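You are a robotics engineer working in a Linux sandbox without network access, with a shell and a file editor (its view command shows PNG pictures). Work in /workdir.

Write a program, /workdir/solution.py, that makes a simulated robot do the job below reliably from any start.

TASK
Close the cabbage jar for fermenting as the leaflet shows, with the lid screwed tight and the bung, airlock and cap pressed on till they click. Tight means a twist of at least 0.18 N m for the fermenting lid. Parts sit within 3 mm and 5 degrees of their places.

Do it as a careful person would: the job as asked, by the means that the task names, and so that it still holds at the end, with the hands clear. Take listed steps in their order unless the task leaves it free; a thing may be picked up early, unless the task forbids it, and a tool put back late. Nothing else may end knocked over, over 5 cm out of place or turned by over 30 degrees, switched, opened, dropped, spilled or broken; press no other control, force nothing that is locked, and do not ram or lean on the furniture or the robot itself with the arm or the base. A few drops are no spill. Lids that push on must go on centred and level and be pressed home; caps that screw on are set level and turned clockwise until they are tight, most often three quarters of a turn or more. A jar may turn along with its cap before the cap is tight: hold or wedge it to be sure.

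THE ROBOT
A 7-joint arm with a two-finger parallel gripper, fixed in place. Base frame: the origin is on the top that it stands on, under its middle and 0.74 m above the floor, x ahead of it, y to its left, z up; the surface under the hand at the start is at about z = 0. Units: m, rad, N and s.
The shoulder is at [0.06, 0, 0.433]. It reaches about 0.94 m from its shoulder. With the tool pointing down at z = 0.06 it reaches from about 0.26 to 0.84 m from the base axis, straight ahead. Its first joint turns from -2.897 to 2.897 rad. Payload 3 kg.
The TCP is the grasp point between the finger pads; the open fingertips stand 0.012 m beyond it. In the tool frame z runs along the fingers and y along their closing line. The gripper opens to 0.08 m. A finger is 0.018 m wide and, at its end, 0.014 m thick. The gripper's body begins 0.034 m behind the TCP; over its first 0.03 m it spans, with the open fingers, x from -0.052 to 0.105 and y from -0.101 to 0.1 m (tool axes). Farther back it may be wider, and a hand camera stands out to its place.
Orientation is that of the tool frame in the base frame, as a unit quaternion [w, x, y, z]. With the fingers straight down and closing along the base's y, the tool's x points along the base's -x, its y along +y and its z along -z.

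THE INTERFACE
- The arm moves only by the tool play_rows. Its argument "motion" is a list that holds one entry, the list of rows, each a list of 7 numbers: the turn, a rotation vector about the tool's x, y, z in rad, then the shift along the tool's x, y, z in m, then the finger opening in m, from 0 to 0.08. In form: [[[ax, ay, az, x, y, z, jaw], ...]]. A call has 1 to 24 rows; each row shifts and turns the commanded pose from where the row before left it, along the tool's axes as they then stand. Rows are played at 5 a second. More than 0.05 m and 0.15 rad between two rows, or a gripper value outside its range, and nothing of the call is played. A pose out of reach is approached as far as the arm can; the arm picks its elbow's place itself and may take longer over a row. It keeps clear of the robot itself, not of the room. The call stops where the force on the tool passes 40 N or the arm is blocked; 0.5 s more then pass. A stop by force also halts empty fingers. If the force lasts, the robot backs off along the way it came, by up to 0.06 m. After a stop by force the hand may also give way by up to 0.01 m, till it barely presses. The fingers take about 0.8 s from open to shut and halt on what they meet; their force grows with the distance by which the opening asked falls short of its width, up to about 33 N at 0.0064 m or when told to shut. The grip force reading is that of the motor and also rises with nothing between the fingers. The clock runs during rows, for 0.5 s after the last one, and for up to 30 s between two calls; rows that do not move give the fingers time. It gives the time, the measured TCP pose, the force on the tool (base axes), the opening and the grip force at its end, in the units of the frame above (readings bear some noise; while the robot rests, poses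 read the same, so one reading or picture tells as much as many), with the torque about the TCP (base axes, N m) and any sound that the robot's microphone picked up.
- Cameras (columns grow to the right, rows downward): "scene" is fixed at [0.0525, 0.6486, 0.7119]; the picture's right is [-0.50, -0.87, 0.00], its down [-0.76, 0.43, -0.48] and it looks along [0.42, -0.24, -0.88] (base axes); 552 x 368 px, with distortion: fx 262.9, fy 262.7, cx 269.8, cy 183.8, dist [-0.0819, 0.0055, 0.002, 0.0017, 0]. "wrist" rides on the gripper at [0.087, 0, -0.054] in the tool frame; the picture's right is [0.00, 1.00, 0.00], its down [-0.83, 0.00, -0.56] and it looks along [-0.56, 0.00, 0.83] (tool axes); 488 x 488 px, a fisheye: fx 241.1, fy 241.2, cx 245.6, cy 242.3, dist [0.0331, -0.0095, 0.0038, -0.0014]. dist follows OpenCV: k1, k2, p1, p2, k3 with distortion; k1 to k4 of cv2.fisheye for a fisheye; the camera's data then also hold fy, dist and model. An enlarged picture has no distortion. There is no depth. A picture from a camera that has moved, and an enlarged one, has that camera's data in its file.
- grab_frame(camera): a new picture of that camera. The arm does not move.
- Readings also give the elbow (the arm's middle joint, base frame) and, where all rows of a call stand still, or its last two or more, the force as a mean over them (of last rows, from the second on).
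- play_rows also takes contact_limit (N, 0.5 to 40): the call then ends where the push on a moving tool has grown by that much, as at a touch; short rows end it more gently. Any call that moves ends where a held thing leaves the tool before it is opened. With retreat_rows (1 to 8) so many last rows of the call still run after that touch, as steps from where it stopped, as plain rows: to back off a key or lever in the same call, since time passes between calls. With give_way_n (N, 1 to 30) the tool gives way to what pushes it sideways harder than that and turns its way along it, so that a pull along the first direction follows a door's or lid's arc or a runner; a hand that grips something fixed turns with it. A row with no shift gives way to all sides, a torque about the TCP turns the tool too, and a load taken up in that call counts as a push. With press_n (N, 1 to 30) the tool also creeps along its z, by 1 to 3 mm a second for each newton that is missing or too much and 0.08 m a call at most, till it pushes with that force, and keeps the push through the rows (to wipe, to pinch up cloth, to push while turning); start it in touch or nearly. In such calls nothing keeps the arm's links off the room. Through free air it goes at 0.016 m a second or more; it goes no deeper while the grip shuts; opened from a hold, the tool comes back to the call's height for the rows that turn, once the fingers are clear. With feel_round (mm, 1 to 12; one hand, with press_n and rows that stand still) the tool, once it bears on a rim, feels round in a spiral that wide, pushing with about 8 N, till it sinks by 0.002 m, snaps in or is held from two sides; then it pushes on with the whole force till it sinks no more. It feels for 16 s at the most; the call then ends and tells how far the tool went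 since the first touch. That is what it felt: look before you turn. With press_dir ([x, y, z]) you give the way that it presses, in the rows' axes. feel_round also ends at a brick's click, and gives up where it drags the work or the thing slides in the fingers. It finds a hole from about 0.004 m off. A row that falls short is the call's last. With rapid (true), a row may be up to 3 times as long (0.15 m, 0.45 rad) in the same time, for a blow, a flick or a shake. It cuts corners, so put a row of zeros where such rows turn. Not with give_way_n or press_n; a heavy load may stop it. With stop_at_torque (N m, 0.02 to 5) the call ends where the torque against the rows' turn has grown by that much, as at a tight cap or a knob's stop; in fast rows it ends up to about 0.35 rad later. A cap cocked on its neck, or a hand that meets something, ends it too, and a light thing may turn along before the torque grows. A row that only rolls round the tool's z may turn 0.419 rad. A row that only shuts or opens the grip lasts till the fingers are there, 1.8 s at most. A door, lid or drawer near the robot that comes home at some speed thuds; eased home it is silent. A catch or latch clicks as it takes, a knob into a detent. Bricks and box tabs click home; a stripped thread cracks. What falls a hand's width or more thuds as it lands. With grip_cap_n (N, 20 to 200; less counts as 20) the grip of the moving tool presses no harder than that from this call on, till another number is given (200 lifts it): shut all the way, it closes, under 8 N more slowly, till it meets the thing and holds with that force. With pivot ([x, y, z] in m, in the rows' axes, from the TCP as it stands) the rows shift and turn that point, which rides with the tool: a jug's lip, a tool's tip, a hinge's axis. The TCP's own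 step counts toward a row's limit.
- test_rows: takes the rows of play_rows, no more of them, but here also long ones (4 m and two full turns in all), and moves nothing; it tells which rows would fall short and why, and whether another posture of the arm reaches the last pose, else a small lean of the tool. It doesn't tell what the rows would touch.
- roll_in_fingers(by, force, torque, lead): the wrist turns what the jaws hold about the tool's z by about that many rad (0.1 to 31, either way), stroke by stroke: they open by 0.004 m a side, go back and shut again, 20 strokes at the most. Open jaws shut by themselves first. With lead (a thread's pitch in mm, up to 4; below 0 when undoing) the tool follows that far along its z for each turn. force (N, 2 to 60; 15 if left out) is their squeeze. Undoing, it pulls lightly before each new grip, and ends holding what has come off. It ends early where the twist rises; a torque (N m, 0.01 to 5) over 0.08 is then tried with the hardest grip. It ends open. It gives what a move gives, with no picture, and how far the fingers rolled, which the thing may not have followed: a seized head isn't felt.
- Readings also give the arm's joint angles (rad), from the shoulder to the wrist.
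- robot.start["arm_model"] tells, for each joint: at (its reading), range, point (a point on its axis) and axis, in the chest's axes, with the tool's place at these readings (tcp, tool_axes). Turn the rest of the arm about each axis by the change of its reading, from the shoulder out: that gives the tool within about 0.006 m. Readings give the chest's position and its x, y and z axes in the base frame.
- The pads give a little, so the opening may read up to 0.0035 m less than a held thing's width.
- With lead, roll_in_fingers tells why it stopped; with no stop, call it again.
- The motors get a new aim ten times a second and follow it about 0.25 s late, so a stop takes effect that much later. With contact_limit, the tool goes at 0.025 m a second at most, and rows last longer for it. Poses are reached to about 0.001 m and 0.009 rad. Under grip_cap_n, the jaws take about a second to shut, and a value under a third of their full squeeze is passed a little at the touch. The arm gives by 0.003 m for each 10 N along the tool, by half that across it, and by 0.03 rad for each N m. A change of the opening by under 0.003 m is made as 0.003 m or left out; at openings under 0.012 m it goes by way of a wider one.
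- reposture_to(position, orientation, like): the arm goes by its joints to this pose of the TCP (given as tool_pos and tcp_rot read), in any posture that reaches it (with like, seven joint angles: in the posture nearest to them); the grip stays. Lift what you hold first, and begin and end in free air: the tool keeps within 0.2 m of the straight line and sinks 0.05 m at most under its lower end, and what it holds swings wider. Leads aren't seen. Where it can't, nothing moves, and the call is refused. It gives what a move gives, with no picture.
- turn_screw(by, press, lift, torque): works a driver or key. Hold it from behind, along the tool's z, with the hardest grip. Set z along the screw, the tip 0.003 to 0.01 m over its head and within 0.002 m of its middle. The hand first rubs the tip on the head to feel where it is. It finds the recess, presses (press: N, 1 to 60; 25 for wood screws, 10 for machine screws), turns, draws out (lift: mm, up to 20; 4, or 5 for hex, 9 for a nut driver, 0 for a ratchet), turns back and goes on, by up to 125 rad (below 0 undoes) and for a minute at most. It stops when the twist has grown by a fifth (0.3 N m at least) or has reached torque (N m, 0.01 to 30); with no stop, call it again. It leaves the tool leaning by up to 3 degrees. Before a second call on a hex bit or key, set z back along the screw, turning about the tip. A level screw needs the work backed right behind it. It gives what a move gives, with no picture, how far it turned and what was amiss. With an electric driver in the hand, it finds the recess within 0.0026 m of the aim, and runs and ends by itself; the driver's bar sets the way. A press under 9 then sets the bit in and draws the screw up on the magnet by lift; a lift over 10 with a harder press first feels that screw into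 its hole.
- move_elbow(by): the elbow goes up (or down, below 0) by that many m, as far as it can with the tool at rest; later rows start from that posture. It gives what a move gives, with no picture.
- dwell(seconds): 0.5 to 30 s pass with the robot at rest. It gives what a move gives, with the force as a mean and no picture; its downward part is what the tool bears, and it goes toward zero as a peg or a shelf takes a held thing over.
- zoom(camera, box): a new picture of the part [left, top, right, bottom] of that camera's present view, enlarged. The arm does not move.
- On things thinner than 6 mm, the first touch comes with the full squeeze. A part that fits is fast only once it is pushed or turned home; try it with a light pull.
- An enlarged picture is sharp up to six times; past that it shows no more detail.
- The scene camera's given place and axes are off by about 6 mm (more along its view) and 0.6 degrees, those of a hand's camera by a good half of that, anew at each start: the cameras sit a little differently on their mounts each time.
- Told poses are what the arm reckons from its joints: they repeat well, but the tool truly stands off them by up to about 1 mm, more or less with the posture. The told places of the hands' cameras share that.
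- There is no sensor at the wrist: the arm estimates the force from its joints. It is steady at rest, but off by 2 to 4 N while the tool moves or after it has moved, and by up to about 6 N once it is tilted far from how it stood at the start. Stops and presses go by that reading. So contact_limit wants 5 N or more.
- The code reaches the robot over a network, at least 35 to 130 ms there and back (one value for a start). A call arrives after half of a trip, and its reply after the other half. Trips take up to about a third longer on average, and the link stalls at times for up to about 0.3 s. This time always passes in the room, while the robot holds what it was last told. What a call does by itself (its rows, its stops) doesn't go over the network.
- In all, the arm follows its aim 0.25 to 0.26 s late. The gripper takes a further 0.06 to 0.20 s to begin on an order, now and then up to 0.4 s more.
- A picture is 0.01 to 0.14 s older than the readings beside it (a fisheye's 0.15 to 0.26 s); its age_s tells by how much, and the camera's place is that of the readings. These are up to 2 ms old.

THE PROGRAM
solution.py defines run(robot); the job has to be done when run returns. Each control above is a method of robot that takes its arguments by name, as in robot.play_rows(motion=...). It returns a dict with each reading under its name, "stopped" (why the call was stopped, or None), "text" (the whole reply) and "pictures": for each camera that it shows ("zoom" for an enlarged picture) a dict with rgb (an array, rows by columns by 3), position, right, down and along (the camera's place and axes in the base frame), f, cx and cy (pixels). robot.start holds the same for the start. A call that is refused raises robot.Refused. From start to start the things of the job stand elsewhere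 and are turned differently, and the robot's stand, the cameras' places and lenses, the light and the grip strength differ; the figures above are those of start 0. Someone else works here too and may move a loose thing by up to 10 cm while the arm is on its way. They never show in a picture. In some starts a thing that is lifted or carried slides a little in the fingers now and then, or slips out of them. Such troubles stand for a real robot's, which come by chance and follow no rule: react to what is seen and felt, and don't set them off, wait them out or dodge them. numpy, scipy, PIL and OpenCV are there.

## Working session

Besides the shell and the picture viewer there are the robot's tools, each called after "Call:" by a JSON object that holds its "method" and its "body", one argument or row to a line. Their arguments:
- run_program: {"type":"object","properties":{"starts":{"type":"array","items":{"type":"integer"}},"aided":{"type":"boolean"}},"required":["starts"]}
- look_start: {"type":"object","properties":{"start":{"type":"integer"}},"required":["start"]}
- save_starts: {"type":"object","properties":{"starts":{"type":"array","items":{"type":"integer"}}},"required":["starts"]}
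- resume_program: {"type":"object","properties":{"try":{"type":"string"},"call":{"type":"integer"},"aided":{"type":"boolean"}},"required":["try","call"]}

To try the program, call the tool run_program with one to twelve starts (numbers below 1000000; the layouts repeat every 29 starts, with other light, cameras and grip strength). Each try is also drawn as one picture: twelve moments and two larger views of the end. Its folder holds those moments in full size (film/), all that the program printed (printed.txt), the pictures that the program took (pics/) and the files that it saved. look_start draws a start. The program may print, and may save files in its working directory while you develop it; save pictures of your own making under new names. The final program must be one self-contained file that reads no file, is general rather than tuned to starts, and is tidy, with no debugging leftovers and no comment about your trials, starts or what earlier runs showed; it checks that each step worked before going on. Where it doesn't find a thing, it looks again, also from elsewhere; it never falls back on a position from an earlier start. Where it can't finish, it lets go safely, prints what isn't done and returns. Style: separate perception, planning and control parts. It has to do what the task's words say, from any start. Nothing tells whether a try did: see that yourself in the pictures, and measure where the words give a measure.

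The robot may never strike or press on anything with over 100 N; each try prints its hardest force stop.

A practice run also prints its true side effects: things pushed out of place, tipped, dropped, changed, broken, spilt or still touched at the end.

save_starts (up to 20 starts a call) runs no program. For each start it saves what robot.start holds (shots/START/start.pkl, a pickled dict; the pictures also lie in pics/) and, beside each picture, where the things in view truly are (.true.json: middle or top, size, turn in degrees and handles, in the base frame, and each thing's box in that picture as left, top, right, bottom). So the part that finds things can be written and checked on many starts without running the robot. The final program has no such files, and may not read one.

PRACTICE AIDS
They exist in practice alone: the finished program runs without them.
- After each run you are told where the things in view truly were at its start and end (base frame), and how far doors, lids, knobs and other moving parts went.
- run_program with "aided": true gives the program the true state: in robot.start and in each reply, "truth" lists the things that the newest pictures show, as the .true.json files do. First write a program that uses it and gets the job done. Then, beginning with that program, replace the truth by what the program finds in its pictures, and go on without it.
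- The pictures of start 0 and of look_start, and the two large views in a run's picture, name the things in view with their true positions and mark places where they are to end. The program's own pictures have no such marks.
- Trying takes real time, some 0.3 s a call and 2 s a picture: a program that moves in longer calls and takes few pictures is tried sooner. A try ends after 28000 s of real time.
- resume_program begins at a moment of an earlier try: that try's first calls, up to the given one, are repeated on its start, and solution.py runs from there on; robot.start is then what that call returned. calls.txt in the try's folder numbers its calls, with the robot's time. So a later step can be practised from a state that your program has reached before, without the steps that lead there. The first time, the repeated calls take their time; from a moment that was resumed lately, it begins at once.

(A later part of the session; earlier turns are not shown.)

```bash
cd /workdir; cat src/21_find.py
```

```text
def best(fits, least):
    """The fit with the highest score, if that is at least the given one."""
    return max((fit for fit in fits if fit.score >= least), key=lambda fit: fit.score, default=None)


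def find_holder(view):
    """The jar's holder, sought around every patch of shredded cabbage."""
    fits = []
    for place, _ in blobs(view, KRAUT, 0.08, 0.008, wood_around=0):
        for yaw in np.arange(4) * np.pi / 8:
            guess = Pose(flat(place), turn(Z * yaw))
            fits.append(match([view], HOLDER, guess, on_table(0.012, 0.15), screens=GLASS.at(guess)))
    return best([fit for fit in fits if fit.share > 0.25], 0.42)


def calibrate(views, holder):
    """Fits the hand camera's mounting error and the holder's pose together, to views from
    different sides. Returns the holder's pose, or None if the views do not agree."""
    camera, found = views[0].camera, []
    for view in views:
        fit = match([view], HOLDER, holder, (0.006, 0.006, 0.004, 0.015, 0.015, 0.03), screens=GLASS.at(holder))
        if fit.edges > 0.45:
            outline = Outline(view, HOLDER, fit.pose, GLASS.at(fit.pose))
            offset, contrast = view.find_edges(outline.pixels, outline.normals, 2)
            seen = outline.pixels + offset[:, None] * outline.normals
            found.append((outline, seen, np.clip(contrast / 8, 0, 1)))
    if len(found) < 2:
        return None
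    spread = np.r_[[0.002] * 3, [0.004] * 3, 0.02, 0.02, 0.001, 0.1]

    def pose_of(state):
        return holder.turned(Z * state[9]) + state[6:9]

    def misses(state):
        return np.concatenate([
            ((outline.view.project(pose_of(state) @ outline.points, state[:6]) - seen)
             * outline.normals).sum(1) * weight for outline, seen, weight in found])

    state = least_squares(lambda s: np.r_[misses(s * spread), s], np.zeros(10), loss="soft_l1").x * spread
    if np.median(abs(misses(state))) > 1.0:
        return None
    camera.error = state[:6]
    return pose_of(state)


def resting(part, place, yaw=0.0):
    """The pose of a part that rests on the table with its middle over a place."""
    if part is not AIRLOCK:
        return Pose(flat(place))
    axis = heading(yaw)
    return Pose(flat(place) + Z * part.radius - axis * part.height / 2, turn_between(Z, axis))


def follow(view, part, pose, spread, screens=()):
    """Finds a part on the table again, within about spread of where it was."""
    yaw_spread = min(0.3, 25 * spread) if pose.lean > 1 else 0
    return match([view], part.shape, pose, on_table(spread, yaw_spread), pivot=part.middle(pose), screens=screens)


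def find_part(view, part, screens=()):
    """Every place on the table where the view seems to show the part."""
    area = 0.0022 if part is AIRLOCK else np.pi * (part.radius ** 2 - 0.6 * part.offset ** 2)
    fits = []
    for place, yaw in blobs(view, part.shape.colour, min(part.height / 2, 0.017), area):
        if view.shows(place, screens):
            yaws = (yaw, yaw + np.pi) if part is AIRLOCK else (0,)
            fits.append(best([follow(view, part, resting(part, place, angle), 0.2 * part.radius + 0.004, screens)
                              for angle in yaws], 0.45))
    return [fit for fit in fits if fit and fit.share > 0.4]


def find_block(view):
    """The drying block, sought around every small dark spot that could be one of its holes."""
    fits = []
    for place, _ in blobs(view, SHADOW, 0.022, 0.00015):
        for yaw in np.arange(16) * np.pi / 8:
            guess = Pose(flat(place) + 0.035 * heading(yaw), turn(Z * yaw))
            fits.append(Matcher([view], BLOCK, guess, on_table(0.001, 0.12), pivot=place).search())
    fits = sorted(fits, key=lambda matcher: -matcher.merit)[:3]
    fits = [matcher.refine().result() for matcher in fits]
    return next((fit.pose for fit in fits if fit.share > 0.6 and fit.edges > 0.9), None)


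class TableTop:
    """A plan of the places where some view showed bare wood."""

    CELL, HALF = 0.01, 110

    def __init__(self):
        ticks = np.arange(-self.HALF, self.HALF + 1) * self.CELL
        self.cells = np.stack([*np.meshgrid(ticks, ticks), np.zeros((len(ticks),) * 2)], -1)
        self.wood = np.zeros(self.cells.shape[:2], np.float32)

    def add(self, view):
        self.wood = np.maximum(self.wood, sample(view.likeness(WOOD, 1), view.project(self.cells)))

    def _read(self, plan, points):
        return sample(plan, points[..., :2] / self.CELL + self.HALF)

    def bare(self, points):
        return self._read(self.wood, points)

    def room(self, points):
        """The distance from each point to the nearest place that was not seen bare."""
        return self._read(np.float32(ndimage.distance_transform_edt(self.wood > 0.4) * self.CELL), points)

    def doubt_reader(self):
        """A function that gives 1 for low points over wide patches that were not seen bare."""
        covered = ndimage.binary_opening(self.wood < 0.4, np.ones((8, 8)))
        plan = ndimage.binary_dilation(covered, iterations=3).astype(np.float32)
        return lambda points: self._read(plan, points) * (points[..., 2] < 0.16)


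def find_leaflet(views, table):
    """The leaflet: paper colour on its face, no wood under it, and wood around its foot."""
    across, up = np.meshgrid(np.linspace(-0.19, 0.19, 7), np.linspace(0.05, 0.95, 4))
    face = np.stack([across, 0.0965 * (up - 1), 0.265 * up], -1).reshape(-1, 3)
    ends = [(side * 0.23, y, 0) for side in (-1, 1) for y in (-0.08, -0.04, 0, 0.04)]
    apron = np.r_[[(x, -0.115, 0) for x in across[0]], ends]

    def score(states):
        axes = turn(states[:, 2:] * Z).transpose(0, 2, 1)
        on_face, around = (points @ axes + flat(states)[:, None] for points in (face, apron))
        paper, count = 0, 8
        for view in views:
            pixels = view.project(on_face)
            paper = paper + sample(view.likeness(LEAFLET.colour, 2) - view.likeness(WOOD, 2), pixels).sum(1)
            count = count + view.contains(pixels).sum(1)
        return 0.5 * paper / count + table.bare(around).mean(1) - table.bare(flat(on_face)).mean(1)

    random = np.random.default_rng(0)
    states = random.uniform((-0.9, -0.9, -np.pi), (0.9, 0.9, np.pi), (150000, 3))
    foot, front = flat(states), 0.13 * heading(states[:, 2] - np.pi / 2)
    states = states[(table.bare(foot + front) > 0.5) & (table.bare(foot + 0.5 * front) < 0.5)]
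    for step in 0.03 * 0.6 ** np.arange(6):
        if not len(states):
            return None
        states = states[np.argsort(-score(states))[:20]]
        states = np.r_[states, np.repeat(states, 40, 0) + random.normal(size=(40 * len(states), 3)) * (step, step, 4 * step)]
    state = states[score(states).argmax()]
    guess = Pose(flat(state), turn(Z * state[2]))
    fits = [match([view], LEAFLET, guess, on_table(0.008, 0.03)) for view in views]
    fit = best([fit for fit in fits if fit.share > 0.4], 0.35)
    return fit.pose if fit else guess if score(state[None])[0] > 0.7 else None


def locate(views, part, screens=()):
    """The pose on the table where the views best agree that the part rests, or None."""
    places = []
    for fit in sorted((fit for view in views for fit in find_part(view, part, screens)), key=lambda f: f.pixel):
        if all(norm(fit.pose.p - other.pose.p) > 0.02 for other in places):
            places.append(fit)
    for fit in places:
        seen = [fit] + [follow(view, part, fit.pose, 0.006, screens) for view in views
                        if view.shows(part.middle(fit.pose), screens)]
        fit.edges, fit.colour = np.average([(other.edges, other.colour) for other in seen], 0,
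                                           [other.share / other.pixel for other in seen])
    fit = best(places, 0.48)
    return fit and fit.pose


def find_in_hand(view, part, tool, hold):
    """The tool's pose in the frame of the part that it holds, or None if the part is gone."""
    sway = 0.04 if part.offset else 0.01
    fit = match([view], part.shape, tool @ hold.inverse(), (0.003, 0.0005, 0.003, sway, 0.08, sway),
                axes=tool.R, pivot=tool.p)
    note("in hand", part.name, fit, tool.inverse() @ fit.pose, hold.inverse())
    return fit.pose.inverse() @ tool if fit.edges > 0.35 else None


def find_on_jar(views, part, seat, screens):
    """The pose of a part at or somewhat above its seat, from views from different sides."""
    spread = (0.0012, 0.0012, 0.0012, 0.02, 0.02, 0)
    fit = match(views, part.shape, seat, spread, screens=screens)
    note("on jar", part.name, fit, seat.inverse() @ fit.pose)
    if fit.edges < 0.5:
        rises = np.arange(0.004, part.mouth - part.seat + 0.006, 0.006)
        fit = max([fit] + [match(views, part.shape, seat + Z * rise, np.multiply(spread, 3), screens=screens)
                           for rise in rises], key=lambda other: other.edges)
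        note("on jar, wider", part.name, fit, seat.inverse() @ fit.pose)
    return fit.pose if fit.edges > 0.35 else None


class World:
    """What is known about the things on the table."""

    def __init__(self):
        self.holder = self.leaflet = self.block = None
        self.loose, self.last_seen = {}, {}
        self.fitted = {}
        self.table = TableTop()

    def fixtures(self):
        placed = ((LEAFLET, self.leaflet), (BLOCK, self.block), (HOLDER, self.holder))
        return STAND + [solid for shape, pose in placed if pose for solid in shape.at(pose)]

    def jar(self):
        stack = [solid for part, pose in self.fitted.items() for solid in part.shape.at(pose)]
        return GLASS.at(self.holder) + stack if self.holder else []

    def obstacles(self, but=None):
        return self.fixtures() + [solid for part, pose in self.loose.items() if part is not but
                                  for solid in part.shape.at(pose)]

    def screens(self):
        return self.fixtures() + self.jar()

    def seat(self, part):
        """Where the part belongs: upright, on the axis of the part that carries it."""
        below = self.fitted.get(part.base)
        place = below @ (Z * part.base.height) if below else self.holder.p
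        return Pose(place).at_height(part.seat)

    def covers(self, part):
        """The solids that can hide a part on the jar."""
        return []

    def study(self, views, wanted):
        """Takes in wide views: drops what is no longer in its place, and seeks what is missing.
        Returns whether any part turned out to be elsewhere."""
        before = dict(self.loose)
        for view in views:
            self.table.add(view)
            self._verify(view)
        self.leaflet = self.leaflet or find_leaflet(views, self.table)
        for view in views:
            self.block = self.block or find_block(view)
        for part in wanted:
            pose = self.loose.get(part) or locate(views, part, self.screens())
            if pose:
                self.loose[part] = self.last_seen[part] = pose
        return before != self.loose

    def _verify(self, view):
        for part, pose in list(self.loose.items()):
            screens = self.obstacles(but=part) + self.jar()
            if (pose.p[2] < 0.05 and view.pixel_size(pose.p) < 0.0026
                    and Outline(view, part.shape, pose, screens).share > 0.8):
                fit = follow(view, part, pose, 0.003, screens)
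                if fit.score < 0.35:
                    note("gone", part.name, fit)
                    del self.loose[part]

    def look_again(self, view, part):
        """The exact pose of a loose part from a close view, or None if it is no longer there."""
        pose = self.loose.pop(part)
        guesses = [pose] + [pose.turned(Z * np.pi, part.middle(pose))] * bool(pose.lean > 1)
        fits = [follow(view, part, guess, 0.005, self.screens()) for guess in guesses]
        note("close look", part.name, *fits)
        fit = best(fits, 0.4)
        if fit:
            self.loose[part] = fit.pose
        return fit and fit.pose
```

```bash
cd /workdir; cat src/30_kin.py src/31_plan.py
```

```text
# ======================================================================================
# Planning
# ======================================================================================

class Kinematics:
    """Forward and inverse kinematics from the arm model, for many postures at once."""

    JOINT_MARGIN = 0.06

    def __init__(self, start):
        model = start["arm_model"]
        chest = Pose(start["chest position"], np.transpose(start["chest axes"]))
        self.rest = np.array(model["at"])
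        self.low, self.high = np.transpose(model["range"])
        self.points = chest @ np.array(model["point"])
        self.axes = unit(np.array(model["axis"]) @ chest.R.T)
        tool_axes = Rotation.from_matrix(np.transpose(model["tool_axes"])).as_matrix()
        self.tool = chest @ Pose(model["tcp"], tool_axes)
        self.cross = np.array([np.cross(np.eye(3), axis) for axis in self.axes])
        self.foot = flat(self.points[0])

    def chain(self, q):
        """Joint places (n, 7, 3), joint axes (n, 7, 3), TCP places and tool axes."""
        q = np.atleast_2d(q)
        R = np.broadcast_to(np.eye(3), (len(q), 3, 3))
        shift = np.zeros((len(q), 3))
        places, axes = [], []
        for j, K in enumerate(self.cross):
            place = shift + R @ self.points[j]
            places.append(place)
            axes.append(R @ self.axes[j])
            angle = (q[:, j] - self.rest[j])[:, None, None]
            R = R @ (np.eye(3) + np.sin(angle) * K + (1 - np.cos(angle)) * (K @ K))
            shift = place - R @ self.points[j]
        return np.stack(places, 1), np.stack(axes, 1), shift + R @ self.tool.p, R @ self.tool.R

    def pose(self, q):
        _, _, p, R = self.chain(q)
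        return Pose(p[0], R[0])

    def solve(self, p, R, seed, rounds=40):
        """Postures near the seeds that reach the poses (p, R), and which of them do."""
        low, high = self.low + self.JOINT_MARGIN, self.high - self.JOINT_MARGIN
        q = np.clip(np.atleast_2d(seed), low, high)
        p, R = np.broadcast_to(p, (len(q), 3)), np.broadcast_to(R, (len(q), 3, 3))
        reached = np.zeros(len(q), bool)
        for _ in range(rounds):
            todo = np.flatnonzero(~reached)
            if not len(todo):
                break
            places, axes, tcp, tool = self.chain(q[todo])
            error = np.c_[p[todo] - tcp, 0.3 * turn_vector(R[todo] @ tool.transpose(0, 2, 1))]
            reached[todo] = norm(error) < 3e-4
            columns = np.concatenate([np.cross(axes, tcp[:, None] - places), 0.3 * axes], 2)
            for _ in range(2):
                normal = columns.transpose(0, 2, 1) @ columns + 2e-4 * np.eye(6)
                step = (columns @ np.linalg.solve(normal, error[..., None]))[..., 0]
                stuck = ((q[todo] <= low) & (step < 0)) | ((q[todo] >= high) & (step > 0))
                if not stuck.any():
                    break
                columns = columns * ~stuck[..., None]
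            step *= np.minimum(1, 0.4 / np.maximum(abs(step).max(1), 1e-9))[:, None]
            q[todo] = np.clip(q[todo] + step, low, high)
        return q, reached

    def seeds(self, p, R, swivel=0.0):
        """Elbow-up postures from which to solve for the poses; swivel leans the elbow."""
        p, R = np.atleast_2d(p), np.reshape(R, (-1, 3, 3))
        wrist = p - 0.2 * R[:, :, 2] - self.foot
        reach = norm(flat(wrist))
        q = np.zeros((len(p), 7))
        q[:, 0] = bearing(wrist) - swivel
        q[:, 1] = np.interp(reach, (0.2, 0.5, 0.8), (-0.3, 0.4, 1.1))
        q[:, 2] = swivel
        q[:, 3] = np.interp(reach, (0.2, 0.5, 0.8), (2.8, 2.1, 0.8))
        q[:, 5] = np.interp(reach, (0.2, 0.5, 0.8), (0.3, 0.7, 1.2))
        left = self.chain(q)[3].transpose(0, 2, 1) @ R
        roll = np.arctan2(left[:, 1, 0] - left[:, 0, 1], left[:, 0, 0] + left[:, 1, 1])
        middle = (self.low[6] + self.high[6]) / 2
        q[:, 6] = middle + wrap(roll - middle)
        return q

    @staticmethod
    def facing_forward(path):
        """The same arm shapes with the shoulder turned half round, if it ends facing backwards."""
        if abs(path[-1, 2]) < np.pi / 2:
            return path
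        twin = path * (1, -1, 1, 1, 1, 1, 1)
        twin[:, [0, 2]] -= np.pi * np.sign(path[-1, [0, 2]])
        return twin

    def slack(self, q):
        """How far the nearest joint is from its limit."""
        return np.minimum(q - self.low, self.high - q).min(-1)


@dataclass
class Route:
    """A way down to a goal at one orientation: from top, at carrying height, by way of near."""
    goal: Pose
    lead: np.ndarray            # from the goal to near
    opening: float              # of the fingers
    cost: float = 0.0
    twist: float = 0.0          # the hand can turn this far clockwise about the upright at the goal
    direct: bool = True         # a part taken this way can go on the jar without a new grip
    gap: float = 0.0            # between the hand at the goal and the nearest obstacle
    rise: np.ndarray = None     # from near to top
    posture: np.ndarray = None  # the joint angles at top

    @property
    def near(self):
        return self.goal + self.lead

    @property
    def top(self):
        return self.near + self.rise

    def stations(self):
        """Poses along the way, from the far end of the twist up to the top."""
        return ([self.goal.turned(-Z * self.twist * share) for share in (1, 0.8, 0.6, 0.4, 0.2) if self.twist]
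                + [self.goal + self.lead * share for share in (0, 0.33, 0.67, 1)]
                + [self.near + self.rise * share for share in (0.15, 0.3, 0.5, 0.75, 1)])


@functools.lru_cache
def hand_points(opening):
    return np.concatenate([solid.skin(0.012) for solid in HAND_BODY]
                          + [solid.skin(0.005) for solid in fingers(opening)])


def load_points(part, hold):
    """Points on a held part, in the tool frame; hold is the tool's pose in the part's frame."""
    return hold.local(np.concatenate([solid.skin(0.008) for solid in part.shape.solids]))


def clearance(points, solids):
    """The least distance from some points to some solids, counted up to 0.05."""
    middle = (points.min(0) + points.max(0)) / 2
    reach = norm(points - middle).max() + 0.05
    return min([0.05] + [solid.distance(points).min() for solid in solids if solid.distance(middle) < reach])


def slant_of(hold):
    """The tilt of the hand on a part that stands upright; positive with the camera lifted."""
    return np.arctan2(hold.R[2, 0], -hold.R[2, 2])


def fingertip_drop(tilt):
    return 0.012 * np.cos(tilt) + 0.009 * abs(np.sin(tilt))


YAWS = np.arange(24) * np.pi / 12
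TILTS = (0.0, 0.13, -0.13, 0.26, -0.26, 0.39, -0.39, 0.52, -0.52, 0.7, -0.7, 0.85, 1.0)


def standing_grips(part, pose):
    """Grips on an upright part: the tool's pose, the opening on the way, and a cost."""
    for yaw, tilt, offset in itertools.product(YAWS, TILTS, {part.offset, -part.offset}):
        height = max(part.grip, part.floor + fingertip_drop(tilt) + 0.001)
        yield (pose @ Pose(R=turn(Z * yaw)) @ Pose((0, offset, height), hand_down(0.0, tilt)),
               part.width + 0.016, 0.8 * abs(tilt))


def lying_grips(part, pose):
    """Grips on the lying airlock: square across its cup, else askew or from end to end."""
    skin = pose @ np.concatenate([solid.skin(0.003) for solid in part.shape.solids])
    options = [(np.pi, tilt, part.grip, 0.0, 0.0) for tilt in (0.6, 0.7, 0.8, 0.9, 1.0)]
    for yaw, tilt in itertools.product(YAWS, (-0.35, -0.18, 0, 0.18, 0.35, 0.6, 0.85)):
        skew = abs(np.sin(yaw))
        cost = 0.8 * abs(tilt) + 2.5 * skew ** 2
        options += [(yaw, tilt, along, 0.021 * (skew > 0.9), cost + 20 * abs(along - 0.05))
                    for along in ((0.041, 0.053, 0.065) if skew < 0.8 else (0.05,))]
    for yaw, tilt, along, lift, cost in options:
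        height = max(part.radius, fingertip_drop(tilt) + 0.0035 + lift)
        tool = Pose(flat(pose @ (Z * along)) + Z * height, hand_down(bearing(pose.axis) + yaw, tilt))
        x, y, z = tool.local(skin).T
        between = y[(abs(x) < 0.01) & (z < 0.013)]
        if np.ptp(between) < 0.071:
            yield (tool @ Pose(Y * (between.min() + between.max()) / 2),
                   round(min(np.ptp(between) + 0.015, 0.08), 3), cost)


class Planner:
    """Chooses how the hand gets to things without touching anything else."""

    CARRY_HEIGHT = 0.33
    LEAST_GAP = 0.002
    NEW_GRIP_COST = 2.5

    def __init__(self, kinematics, world):
        self.kinematics, self.world, self.hold_costs = kinematics, world, {}

    def routes(self, wishes, avoid, graze=(), load=np.zeros((0, 3))):
        """Yields the routes among wishes that the arm can take, best first.

        Hand and load keep well clear of the solids in avoid; the hand may pass close to graze.
        """
        doubt, passed = self.world.table.doubt_reader(), []
        for route in wishes:
            points = route.goal @ hand_points(route.opening)
            if points[:, 2].min() < self.LEAST_GAP or clearance(points, graze) < self.LEAST_GAP / 2:
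                continue
            route.gap = clearance(points, avoid)
            if route.gap >= self.LEAST_GAP:
                route.cost += 0.016 / (route.gap + 0.003) + 6 * doubt(points).mean()
                passed += self._rises(route, np.r_[hand_points(route.opening), load])
        for route, postures in self._reachable(passed):
            hand = hand_points(route.opening)
            if self._arm_clear(postures) and all(
                    clearance(pose @ np.r_[hand, load], avoid) >= self.LEAST_GAP
                    and clearance(pose @ hand, graze) >= self.LEAST_GAP / 2 for pose in route.stations()):
                yield route

    def _rises(self, route, points):
        """The route with its ways up to carrying height, out or in to where the wrist is at ease."""
        lift = self.CARRY_HEIGHT - (route.near @ points)[:, 2].min()
        if lift <= 0:
            return [replace(route, rise=np.zeros(3))]
        wrist = flat(route.near.p - 0.21 * route.near.axis - self.kinematics.foot)
        shift = np.clip(norm(wrist), 0.345, 0.74) - norm(wrist)
        ways = [(1, 0)] + [(1.8, 0), (2.2, 0.8), (2.2, -0.8)] * bool(shift > 0.03)
        return [replace(route, cost=route.cost + 0.2 * (stretch - 1),
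                        rise=Z * lift + stretch * shift * heading(bearing(wrist) + swing)) for stretch, swing in ways]

    def _reachable(self, routes):
        """The routes that some posture can follow all the way, with those postures, best first."""
        if not routes:
            return []
        swivels = np.repeat((0.0, 0.7, -0.7), len(routes))
        stations = [route.stations() for route in routes] * 3
        places = np.array([[pose.p for pose in poses] for poses in stations])
        axes = np.array([[pose.R for pose in poses] for poses in stations])
        postures = np.zeros((*places.shape[:2], 7))
        alive = np.arange(len(places))
        q = self.kinematics.seeds(places[:, 0], axes[:, 0], swivels)
        for k in range(places.shape[1]):
            solved, reached = self.kinematics.solve(places[alive, k], axes[alive, k], q, 25 if k else 40)
            reached &= (abs(solved - q).max(1) < 0.8) | (k == 0)
            alive, q = alive[reached], solved[reached]
            postures[alive, k] = q
        found = []
        for i in alive:
            route, path = routes[i % len(routes)], self.kinematics.facing_forward(postures[i])
            slack = self.kinematics.slack(path).min()
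            if slack > 0.03:
                cost = route.cost + 0.06 / min(slack, 0.5) + 0.4 * abs(path[:, 2]).max()
                found.append((replace(route, cost=cost, posture=path[-1]), path))
        return sorted(found, key=lambda entry: entry[0].cost)

    def _arm_clear(self, postures):
        """Whether the forearm and wrist keep off the things in the room."""
        joints, axes, _, _ = self.kinematics.chain(postures)
        elbow, wrist, flange = joints[:, 3], joints[:, 4], joints[:, 6]
        solids = [solid for solid in self.world.screens() if solid not in PEDESTAL]
        balls = [(elbow + share * (wrist - elbow), 0.095) for share in (0.25, 0.5, 0.75, 1)]
        balls += [(flange - back * axes[:, 6], 0.065) for back in (0.06, 0.12)]
        return all(np.minimum(distance(solids, centres), centres[:, 2]).min() > radius for centres, radius in balls)

    def transit(self, start, end, points):
        """Hops (pose, posture) from one posture to another that keep points of the tool clear."""
        def gap(q):
            return clearance(self.kinematics.pose(q) @ points, self.world.screens())

        needed = min(0.025, 0.7 * gap(start), 0.7 * gap(end))
        height = max(self.kinematics.pose(q).p[2] for q in (start, end))
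        middle = self.kinematics.pose((start + end) / 2).at_height(height)
        outward = unit(flat(middle.p - self.kinematics.foot))
        for lift, shift in ((0, 0), (0.04, 0), (0.04, 0.1), (0.14, 0.05), (0.1, 0.2)):
            via, reached = self.kinematics.solve(middle.p + Z * lift + outward * shift, middle.R, (start + end) / 2)
            legs = [(start, via[0]), (via[0], end)] if lift else [(start, end)]
            if (reached[0] or not lift) and all(gap(q) > needed for leg in legs for q in np.linspace(*leg, 12)[1:]):
                hops = [q for a, b in legs for q in np.linspace(a, b, 2 + int(abs(b - a)[:6].max() / 1.1))[1:]]
                return [(self.kinematics.pose(q), q) for q in hops]
        return None

    def _outlooks(self, wishes):
        """Routes to poses from which to take a picture, given as (pose, cost)."""
        routes = [Route(pose, np.zeros(3), 0.08, cost) for pose, cost in wishes]
        return self.routes(routes, self.world.obstacles() + self.world.jar())

    def over_table(self, azimuth, radius, inward=False):
        """Outlooks over a stretch of the table, looking away from the robot or back at it."""
        yaw, tilt = (azimuth + 0.5, -0.1) if inward else (azimuth + np.pi, 0.22)
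        place = self.kinematics.foot + Z * 0.4
        return self._outlooks([(Pose(place + heading(azimuth) * (radius + shift), hand_down(yaw + swing, tilt)),
                                10 * abs(shift) + abs(swing))
                               for shift in (0, 0.08, -0.06) for swing in (0, -1.0)])

    def over_jar(self, side):
        """Outlooks that see the jar across a corner of its holder; side counts quarter turns."""
        away = flat(self.world.holder.p - self.kinematics.foot)
        corner = bearing(self.world.holder.R[:, 0]) + np.pi / 4
        corner += np.pi / 2 * np.round(wrap(bearing(-away) + 0.1 - corner) / (np.pi / 2))
        place = self.world.holder.p + Z * (self.CARRY_HEIGHT + 0.013)
        return self._outlooks([(Pose(place + unit(away) * shift, hand_down(corner + side * np.pi / 2)), 12 * shift)
                               for shift in np.arange(0, 0.17, 0.02)])

    def to_jar(self, part, hold):
        """Routes that bring a held part to its seat."""
        seat = self.world.seat(part) + Z * part.drop
        lead = Z * (part.mouth + 0.016 - seat.p[2])
        for twist in part.twist:
            wishes = [Route(seat @ Pose(R=turn(Z * yaw)) @ hold, lead, part.width + part.ease, twist=twist)
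                      for yaw in YAWS]
            yield from self.routes(wishes, self.world.obstacles(but=part), self.world.jar(), load_points(part, hold))

    def to_part(self, part, pose, direct_only=False):
        """Routes to grip a loose part, best those that let it go straight on the jar."""
        wishes, screens = [], self.world.screens()
        for goal, opening, cost in (lying_grips if pose.lean > 1 else standing_grips)(part, pose):
            hold_cost = self._hold_cost(part, pose.inverse() @ goal)
            route = Route(goal, -0.055 * goal.axis, opening, cost + hold_cost, direct=hold_cost < self.NEW_GRIP_COST)
            if route.direct or not direct_only:
                eye = route.near @ CAMERA_PLACE
                route.cost += 1.5 * any(solid.hides(part.middle(pose), eye) for solid in screens)
                wishes.append(route)
        avoid, graze = self.world.obstacles(but=part), part.shape.at(pose)
        (graze if pose.p[2] > 0.05 else avoid).extend(self.world.jar())
        return self.routes(wishes, avoid, graze)

    def _hold_cost(self, part, hold):
        """How awkward it is to put a part on the jar when it is held this way."""
        off_best = abs(slant_of(hold) - part.slant)
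        if abs(hold.R[2, 1]) > 0.05 or off_best > (0.25 if part.slant else 0.45) or hold.p[2] < part.grip - 0.002:
            return self.NEW_GRIP_COST
        kind = part, round(slant_of(hold), 2)
        if kind not in self.hold_costs:
            route = next(self.to_jar(part, hold), None)
            self.hold_costs[kind] = (min(4 * off_best + 0.5 * route.cost, self.NEW_GRIP_COST - 0.5) if route
                                     else self.NEW_GRIP_COST)
        return self.hold_costs[kind]

    def to_fitted(self, part, pose):
        """Routes to take a new grip from above on a part that stands on the jar."""
        for twist in part.twist:
            wishes = [Route(goal, Z * 0.045, opening, 5 * cost, twist)
                      for goal, opening, cost in standing_grips(part, pose) if goal.lean > np.pi - 0.45]
            yield from self.routes(wishes, self.world.obstacles(but=part), self.world.jar())

    def to_table(self, part, rest, hold, opening):
        """Routes that set a held part down on bare wood, the way up that the pose rest has it,
        at a place where it can then be gripped for the jar."""
        others = self.world.obstacles(but=part) + self.world.jar()
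        spots = np.array([flat(self.world.holder.p) + reach * heading(yaw)
                          for reach in (0.17, 0.22, 0.27, 0.32) for yaw in YAWS])
        room = np.minimum(self.world.table.room(spots) + 0.03, distance(others, spots + Z * 0.02))
        costs = 8 * abs(norm(spots - self.kinematics.foot) - 0.5) - 20 * np.minimum(room, 0.14)
        for spot in spots[[i for i in np.argsort(costs) if room[i] > part.radius + 0.04][:6]]:
            poses = [Pose(spot, turn(Z * yaw)) @ (rest + -flat(part.middle(rest))) for yaw in YAWS]
            wishes = [Route(pose @ hold, Z * 0.03, opening) for pose in poses]
            found = []
            for route in self.routes(wishes, others, (), load_points(part, hold)):
                if all(route.goal is not other.goal for other, _ in found):
                    found.append((route, next(self.to_part(part, route.goal @ hold.inverse(), True), None)))
                if found and rest.lean < 1:
                    break
            found = [(route.cost + again.cost, route) for route, again in found if again]
            yield from (route for _, route in sorted(found, key=lambda entry: entry[0])[:3])
```

```bash
cd /workdir; cat src/40_arm.py src/50_job.py
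```

```text
# ======================================================================================
# Control
# ======================================================================================

class Arm:
    """The robot's motion calls, in terms of poses. Every move starts from the measured pose."""

    def __init__(self, robot):
        self.robot, self.reading = robot, robot.start
        self.jaw = 0.08          # the opening that the rows ask for
        self.clicked = False     # a snap was heard, and no pop after it
        self.at_rest = True

    @property
    def pose(self):
        quaternion = np.roll(self.reading["tcp_rot"], -1)
        return Pose(self.reading["tool_pos"], Rotation.from_quat(quaternion).as_matrix())

    @property
    def joints(self):
        return np.array(self.reading["joint angles"])

    @property
    def opening(self):
        return self.reading["opening"]

    def _read(self, reply):
        self.reading, self.at_rest = reply, False
        for sound in re.findall("snap|click|pop", str(reply.get("heard"))):
            self.clicked = sound != "pop"
        return reply["stopped"]

    def _row(self, start, end):
        return [*turn_vector(start.R.T @ end.R).tolist(), *start.local(end.p).tolist(), float(self.jaw)]

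    def _rows(self, goal, step):
        start = self.pose
        shift, angle = start.gap(goal)
        shares = np.linspace(0, 1, 2 + int(max(shift / step, angle / 0.14)))
        poses = [start.towards(goal, share) for share in shares]
        return [self._row(*pair) for pair in zip(poses, poses[1:])]

    def _still(self, count):
        return [self._row(Pose(), Pose())] * count

    def _play(self, rows, **options):
        """Plays rows; returns why they were stopped, if they were."""
        for first in range(0, len(rows), 24):
            stopped = self._read(self.robot.play_rows(motion=[rows[first:first + 24]], **options))
            if stopped:
                return stopped
        return None

    def rest(self):
        if not self.at_rest:
            self._read(self.robot.dwell(seconds=0.5))
            self.at_rest = True

    def can_follow(self, poses):
        rows = [self._row(*pair) for pair in zip([self.pose] + poses, poses)]
        text = self.robot.test_rows(motion=[rows])["text"]
        if "every row is in reach" not in text: note("test_rows", text)
        return "every row is in reach" in text

    def jump(self, pose, posture):
        """Goes by the joints, through free air. Returns False if the robot finds no way."""
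        try:
            stopped = self._read(self.robot.reposture_to(
                position=pose.p.tolist(), like=posture.tolist(),
                orientation=np.roll(Rotation.from_matrix(pose.R).as_quat(), 1).tolist()))
        except self.robot.Refused as e:
            note("refused", pose.p, str(e))
            return False
        if stopped:
            raise Trouble(f"the arm stopped on its way ({stopped})")
        return True

    def move(self, goal, step=0.03):
        stopped = self._play(self._rows(goal, step))
        if stopped or self.pose.gap(goal)[0] > 0.01:
            raise Trouble(f"the hand did not get where it was sent ({stopped or 'out of reach'})")

    def feel(self, goal, limit):
        """Moves slowly until the goal or a touch. Returns whether it was stopped."""
        return bool(self._play(self._rows(goal, 0.01), contact_limit=limit))

    def grip(self, opening):
        self.jaw = opening
        self._play(self._still(1))

    def _downward(self, force):
        return {"press_n": force, "press_dir": (-self.pose.R[2]).tolist()}

    def press(self, force, **options):
        self._play(self._still(8), **self._downward(force), **options)

    def twist(self, angle, centre, step, press, torque):
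        """Turns clockwise about the upright through centre while pressing down.

        Returns the angle turned and whether the torque stopped it.
        """
        start, count = self.pose, int(np.ceil(angle / step))
        rows = [self._row(start, start.turned(-Z * angle / count, centre))] * count
        stopped = self._play(rows, stop_at_torque=torque, **self._downward(press))
        return start.gap(self.pose)[1], bool(stopped)


class Eyes:
    """Takes pictures and wraps them as views."""

    def __init__(self, robot, arm):
        self.robot, self.arm = robot, arm
        self.cameras = {"wrist": Camera(), "scene": Camera()}
        self.first = {name: self._wide_view(name, robot.start["pictures"][name]) for name in self.cameras}
        self.mount = arm.pose.inverse() @ self.first["wrist"].told

    def _view(self, name, picture):
        body = HAND_BODY[:2] if name == "wrist" else HAND_BODY
        hand = [solid.moved(self.arm.pose) for solid in body + fingers(self.arm.opening)]
        return View(picture, self.cameras[name], hand)

    def _wide_view(self, name, picture):
        view = self._view(name, picture)
        view.learn_wood()
        return view

    def wide(self, name="wrist"):
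        self.arm.rest()
        return self._wide_view(name, self.robot.grab_frame(camera=name)["pictures"][name])

    def close(self, point, radius):
        """An enlarged view from the hand of everything within radius of a point."""
        self.arm.rest()
        lens = copy.copy(self.first["wrist"])
        lens.told = self.arm.pose @ self.mount
        half = np.clip(radius / lens.pixel_size(point), lens.size[0] / 12, lens.size[0] / 3)
        middle = np.clip(lens.project(point), half, lens.size - half)
        box = np.r_[middle - half, middle + half].round().astype(int).tolist()
        return self._view("wrist", self.robot.zoom(camera="wrist", box=box)["pictures"]["zoom"])


@dataclass
class Load:
    """What the fingers hold."""
    part: Part
    hold: Pose      # the tool's pose in the part's frame
    rest: Pose      # the way that the part rests on the table
    opening: float  # at which the fingers let it go
    width: float    # the opening as it read when the grip was taken


class Handler:
    """Moves the hand about, finds loose parts, picks them up and puts them down."""

    def __init__(self, robot):
        self.arm, self.world = Arm(robot), World()
        self.eyes = Eyes(robot, self.arm)
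        self.planner = Planner(Kinematics(robot.start), self.world)
        self.route = None
        self.load = None

    def enter(self, routes):
        """Goes to the top of the first route that the robot confirms, and returns that route."""
        self.leave()
        points = hand_points(round(self.arm.opening, 2))
        if self.load:
            points = np.r_[points, load_points(self.load.part, self.load.hold)]
        for route in itertools.islice(routes, 10):
            note("route", route)
            hops = self.planner.transit(self.arm.joints, route.posture, points)
            if hops and all(self.arm.jump(*hop) for hop in hops):
                if not route.lead.any() or self.arm.can_follow(route.stations()[-2::-1]):
                    return route
        raise Trouble("the hand finds no clear way")

    def descend(self, route):
        self.route = route
        if not self.load:
            self.arm.jaw = route.opening
        self.arm.move(route.near + 0.15 * route.rise)
        self.arm.move(route.near)

    def leave(self):
        """Goes back up the present route, from wherever on it the hand is."""
        route = self.route
        if route:
            here = self.arm.pose
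            below_near = route.near.p[2] - here.p[2]
            if below_near > 0.002:
                self.arm.move(here + route.lead * below_near / route.lead[2], step=0.015)
            self.arm.move(Pose(route.top.p, here.R))
            self.route = None

    def wanted(self):
        return [part for part in PARTS
                if part not in self.world.fitted and not (self.load and self.load.part is part)]

    def look_from(self, routes):
        """A wide view from the best of some outlooks, as a list; empty if none can be reached."""
        try:
            self.enter(routes)
        except Trouble:
            return []
        return [self.eyes.wide()]

    def seek(self, part):
        """The pose of a loose part; if that is not known, looks from more and more places."""
        azimuth = bearing(self.world.last_seen.get(part, self.world.holder).p - self.planner.kinematics.foot)
        outlooks = [(0, 0.42, False), (0, 0.42, True), (0.5, 0.6, False), (-0.5, 0.6, False)]
        outlooks += [(swing, 0.42, inward) for swing in (0.7, -0.7, 1.4, -1.4, -2.1) for inward in (True, False)]
        views = []
        for swing, radius, inward in outlooks:
            if part not in self.world.loose:
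                views = views[-1:] + self.look_from(self.planner.over_table(azimuth + swing, radius, inward))
                self.world.study(views, self.wanted())
        if part not in self.world.loose:
            raise Trouble(f"the {part.name} is nowhere to be seen")
        return self.world.loose[part]

    def take(self, part):
        """Picks a part up. Returns whether it is held so that it can go on the jar."""
        for _ in range(6):
            pose = self.seek(part)
            route = self.enter(self.planner.to_part(part, pose))
            if self.world.study([self.eyes.wide()], self.wanted()):
                continue
            self.descend(route)
            seen = self.world.look_again(self.eyes.close(part.middle(pose), part.shape.size / 2 + 0.03), part)
            if seen:
                hold = pose.inverse() @ route.goal
                shift, angle = route.goal.gap(seen @ hold)
                note("correction", shift, angle, route.gap)
                if shift + 0.1 * angle < min(0.008, 0.001 + route.gap / 2):
                    self.route = replace(route, goal=seen @ hold)
                    self.close_on(part, seen)
                    del self.world.loose[part]
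                    self.leave()
                    return route.direct
        raise Trouble(f"the {part.name} is never where it was last seen")

    def close_on(self, part, pose):
        """Goes down the last stretch of the present route and shuts the fingers on a part."""
        route = self.route
        self.arm.move(route.goal + 0.6 * route.lead)
        if any(self.arm.feel(route.goal + share * route.lead, 9) for share in (0.15, 0)):
            raise Trouble(f"the hand touched something on its way to the {part.name}")
        self.arm.grip(part.squeeze)
        note("gripped", part.name, self.arm.opening, self.arm.reading["grasp_force"], self.arm.pose.p - route.goal.p)
        if not part.width - 0.0045 < self.arm.opening < route.opening - 0.005:
            raise Trouble(f"the fingers shut to {1000 * self.arm.opening:.0f} mm, which is not the {part.name}")
        rest = Pose() if pose.lean < 1 else pose
        self.load = Load(part, pose.inverse() @ route.goal, rest, route.opening, self.arm.opening)

    def check_hold(self):
        """Measures how the part sits in the fingers now."""
        load, tool = self.load, self.arm.pose
        view = self.eyes.close(load.part.middle(tool @ load.hold.inverse()), load.part.shape.size / 2 + 0.025)
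        hold = find_in_hand(view, load.part, self.arm.pose, load.hold)
        if hold is None:
            raise Trouble(f"the {load.part.name} does not show between the fingers")
        load.hold = hold

    def let_go(self, opening):
        self.arm.grip(opening)
        self.load = None

    def put_down(self):
        """Sets the held part down where it is easy to take again."""
        load = self.load
        route = self.enter(self.planner.to_table(load.part, load.rest, load.hold, load.opening))
        pose = route.goal @ load.hold.inverse()
        self.descend(route)
        if pose.lean < 1:
            self.check_hold()
        self.arm.feel(pose @ load.hold + 0.0005 * -Z, 6)
        self.let_go(load.opening)
        self.world.loose[load.part] = pose
        self.leave()


# ======================================================================================
# The job
# ======================================================================================

class Job(Handler):
    """Builds the jar up part by part."""

    ATTEMPTS = 5
    NUDGES = [0 * X] + [reach * heading(yaw) for reach in (0.001, 0.002) for yaw in np.arange(4) * np.pi / 2 + reach * 800]

    def survey(self):
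        """Finds the jar, sets the hand camera right on its holder, and looks over the table."""
        foot, views = self.planner.kinematics.foot, [self.eyes.first["wrist"]]
        fit = find_holder(views[0]) or find_holder(self.eyes.first["scene"])
        azimuth = bearing(self.arm.pose.p - foot)
        for stop in sorted(np.arange(-2.1, 2.2, 0.6), key=lambda angle: abs(angle - azimuth)):
            if not fit:
                fit = best([find_holder(view) for view in self.look_from(self.planner.over_table(stop, 0.42))], 0)
        if not fit:
            raise Trouble("the jar is nowhere to be seen")
        self.world.holder = fit.pose
        azimuth = bearing(fit.pose.p - foot)
        for swing, radius in ((0.9, 0.42), (0.4, 0.55), (-1.5, 0.42), (-0.85, 0.42), (-0.2, 0.42)):
            views += self.look_from(self.planner.over_table(azimuth + swing, radius))
        fit = best([find_holder(view) for view in views[-2:]], 0) or fit
        self.world.holder = fit.pose
        for _ in range(2):
            holder = calibrate(self.jar_views((1, 0, -1), self.world.holder.p + 0.04 * Z, 0.13), self.world.holder)
            if holder:
                self.world.holder = holder
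                note("holder", holder, self.eyes.cameras["wrist"].error)
                self.world.study(views, PARTS)
                return
        raise Trouble("the views of the jar's holder do not agree")

    def jar_views(self, sides, point, radius):
        views = []
        for side in sides:
            self.enter(self.planner.over_jar(side))
            views.append(self.eyes.close(point, radius))
        return views

    def fetch(self, part):
        for _ in range(3):
            if self.take(part):
                return
            self.put_down()
        raise Trouble(f"there is no grip on the {part.name} that fits the jar")

    def insert(self, part):
        """Lowers the held part on to its seat."""
        route = self.enter(self.planner.to_jar(part, self.load.hold))
        seated = route.goal @ self.load.hold.inverse()
        self.descend(route)
        self.arm.clicked = False
        for nudge in self.NUDGES:
            self.check_hold()
            goal = (seated + nudge) @ self.load.hold
            for gap in (0.01, 0.006, 0.0025):
                self.arm.move(goal + Z * (part.mouth + gap - seated.p[2]))
            note("at mouth", self.arm.pose.p - goal.p, self.arm.pose.gap(goal)[1])
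            for push in (lambda: self.arm.feel(goal, 6), lambda: self.arm.feel(goal, 6),
                         lambda: part is BUNG and self.arm.press(8, feel_round=3)):
                push()
                note("lowered", self.arm.pose.p - goal.p, self.arm.reading["wrist_force"], self.arm.clicked)
                if self.arm.pose.p[2] - goal.p[2] < part.play:
                    self.route = replace(route, goal=goal)
                    self.world.fitted[part] = seated
                    return
            self.arm.move(self.arm.pose.at_height(route.near.p[2]), step=0.01)
        raise Trouble(f"the {part.name} does not go on")

    def take_fitted(self, part):
        """Takes a new grip from above on a part that is on the jar."""
        pose = self.world.fitted[part]
        self.descend(self.enter(self.planner.to_fitted(part, pose)))
        self.close_on(part, pose)

    def grip_again(self, part):
        """Opens the fingers, turns back to where the twist began and shuts them again."""
        goal = self.route.goal.at_height(self.arm.pose.p[2])
        load = self.load
        self.let_go(part.width + 0.016)
        self.arm.move(goal + 0.002 * Z)
        self.arm.move(goal)
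        self.arm.grip(part.squeeze)
        if abs(self.arm.opening - part.width) > 0.0045:
            raise Trouble(f"the fingers missed the {part.name}")
        self.load = load

    def screw_tight(self):
        """Turns the lid until the torque stops it, and stops it again at once on a new grip."""
        centre, total, was_stopped = self.world.seat(LID).p, 0.0, False
        while total < 18:
            angle, stopped = self.arm.twist(self.route.twist, centre, 0.04 if was_stopped else 0.1, 6, 0.4)
            note("twist", angle, stopped, self.arm.pose.p, self.arm.reading["torque"])
            if stopped and was_stopped and angle < 0.35:
                return
            total, was_stopped = total + max(angle, 0.3), stopped
            self.grip_again(LID)
        raise Trouble("the lid turns without getting tight")

    def press_home(self, part):
        """Presses ever harder until the click; the bung is also turned under a light push."""
        for force in (10, 15, 20, 25, 30):
            if not self.arm.clicked:
                self.arm.press(force)
                note("pressed", force, self.arm.pose.p - self.route.goal.p, self.arm.reading["wrist_force"], self.arm.clicked)
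            if part is BUNG and force in (15, 30):
                self.turn_to_click(part)
        if not self.arm.clicked:
            raise Trouble(f"the {part.name} does not click")

    def turn_to_click(self, part):
        left = self.route.twist - self.route.goal.gap(self.arm.pose)[1]
        for _ in range(8):
            if self.arm.clicked:
                return
            if left < 0.25:
                self.grip_again(part)
                left = self.route.twist
            left -= self.arm.twist(0.28, self.world.seat(part).p, 0.07, 9, 0.4)[0]
            note("turned", left, self.arm.pose.p - self.route.goal.p, self.arm.reading["torque"], self.arm.clicked)

    def inspect(self, part):
        """Looks at a part on the jar from two sides, and files it as fitted, loose or lost.
        Returns whether it sits where it should."""
        self.world.fitted.pop(part, None)
        seat, screens = self.world.seat(part), self.world.covers(part)
        views = self.jar_views((1, -1), part.middle(seat), part.shape.size / 2 + 0.03)
        pose = find_on_jar(views, part, seat, screens)
        if pose is None:
            return False
        off, high = norm(flat(pose.p - seat.p)), pose.p[2] - seat.p[2]
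        if off < 0.003 and pose.lean < 0.08 and high < part.play:
            self.world.fitted[part] = pose
            return high < 0.0028
        self.world.loose[part] = pose
        return False

    def put_on(self, part):
        """One attempt at a step of the leaflet."""
        if part in self.world.fitted:
            self.take_fitted(part)
        else:
            self.fetch(part)
            self.insert(part)
            if part is AIRLOCK and not self.arm.clicked:
                self.let_go(part.width + part.ease)
                self.take_fitted(part)
        if part is LID:
            self.screw_tight()
        elif part in (BUNG, AIRLOCK, CAP):
            self.press_home(part)
        self.let_go(part.width + part.ease)
        if not self.inspect(part):
            raise Trouble(f"the {part.name} does not sit right")

    def recover(self, part):
        """Gets the hand empty and up after a mishap, and finds out if the part is on the jar."""
        holding = self.load and self.arm.opening > self.load.width - 0.002
        if holding and part not in self.world.fitted:
            self.put_down()
            return
        had_it = self.load is not None
        self.let_go(max(self.arm.jaw, part.width + part.ease))
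        self.leave()
        if had_it:
            self.inspect(part)

    def complete(self, part):
        for _ in range(self.ATTEMPTS):
            try:
                self.put_on(part)
                return
            except Trouble as trouble:
                print(f"{part.name}: {trouble}")
                self.recover(part)
        raise Trouble(f"the {part.name} could not be put on")


def run(robot):
    job, todo = Job(robot), list(PARTS)
    try:
        job.survey()
        while todo:
            note("=====", todo[0].name)
            job.complete(todo[0])
            todo.pop(0)
        print("The jar is closed.")
    except Trouble as trouble:
        print(f"Stopped: {trouble}. Not done: {', '.join(part.name for part in todo)}.")
```

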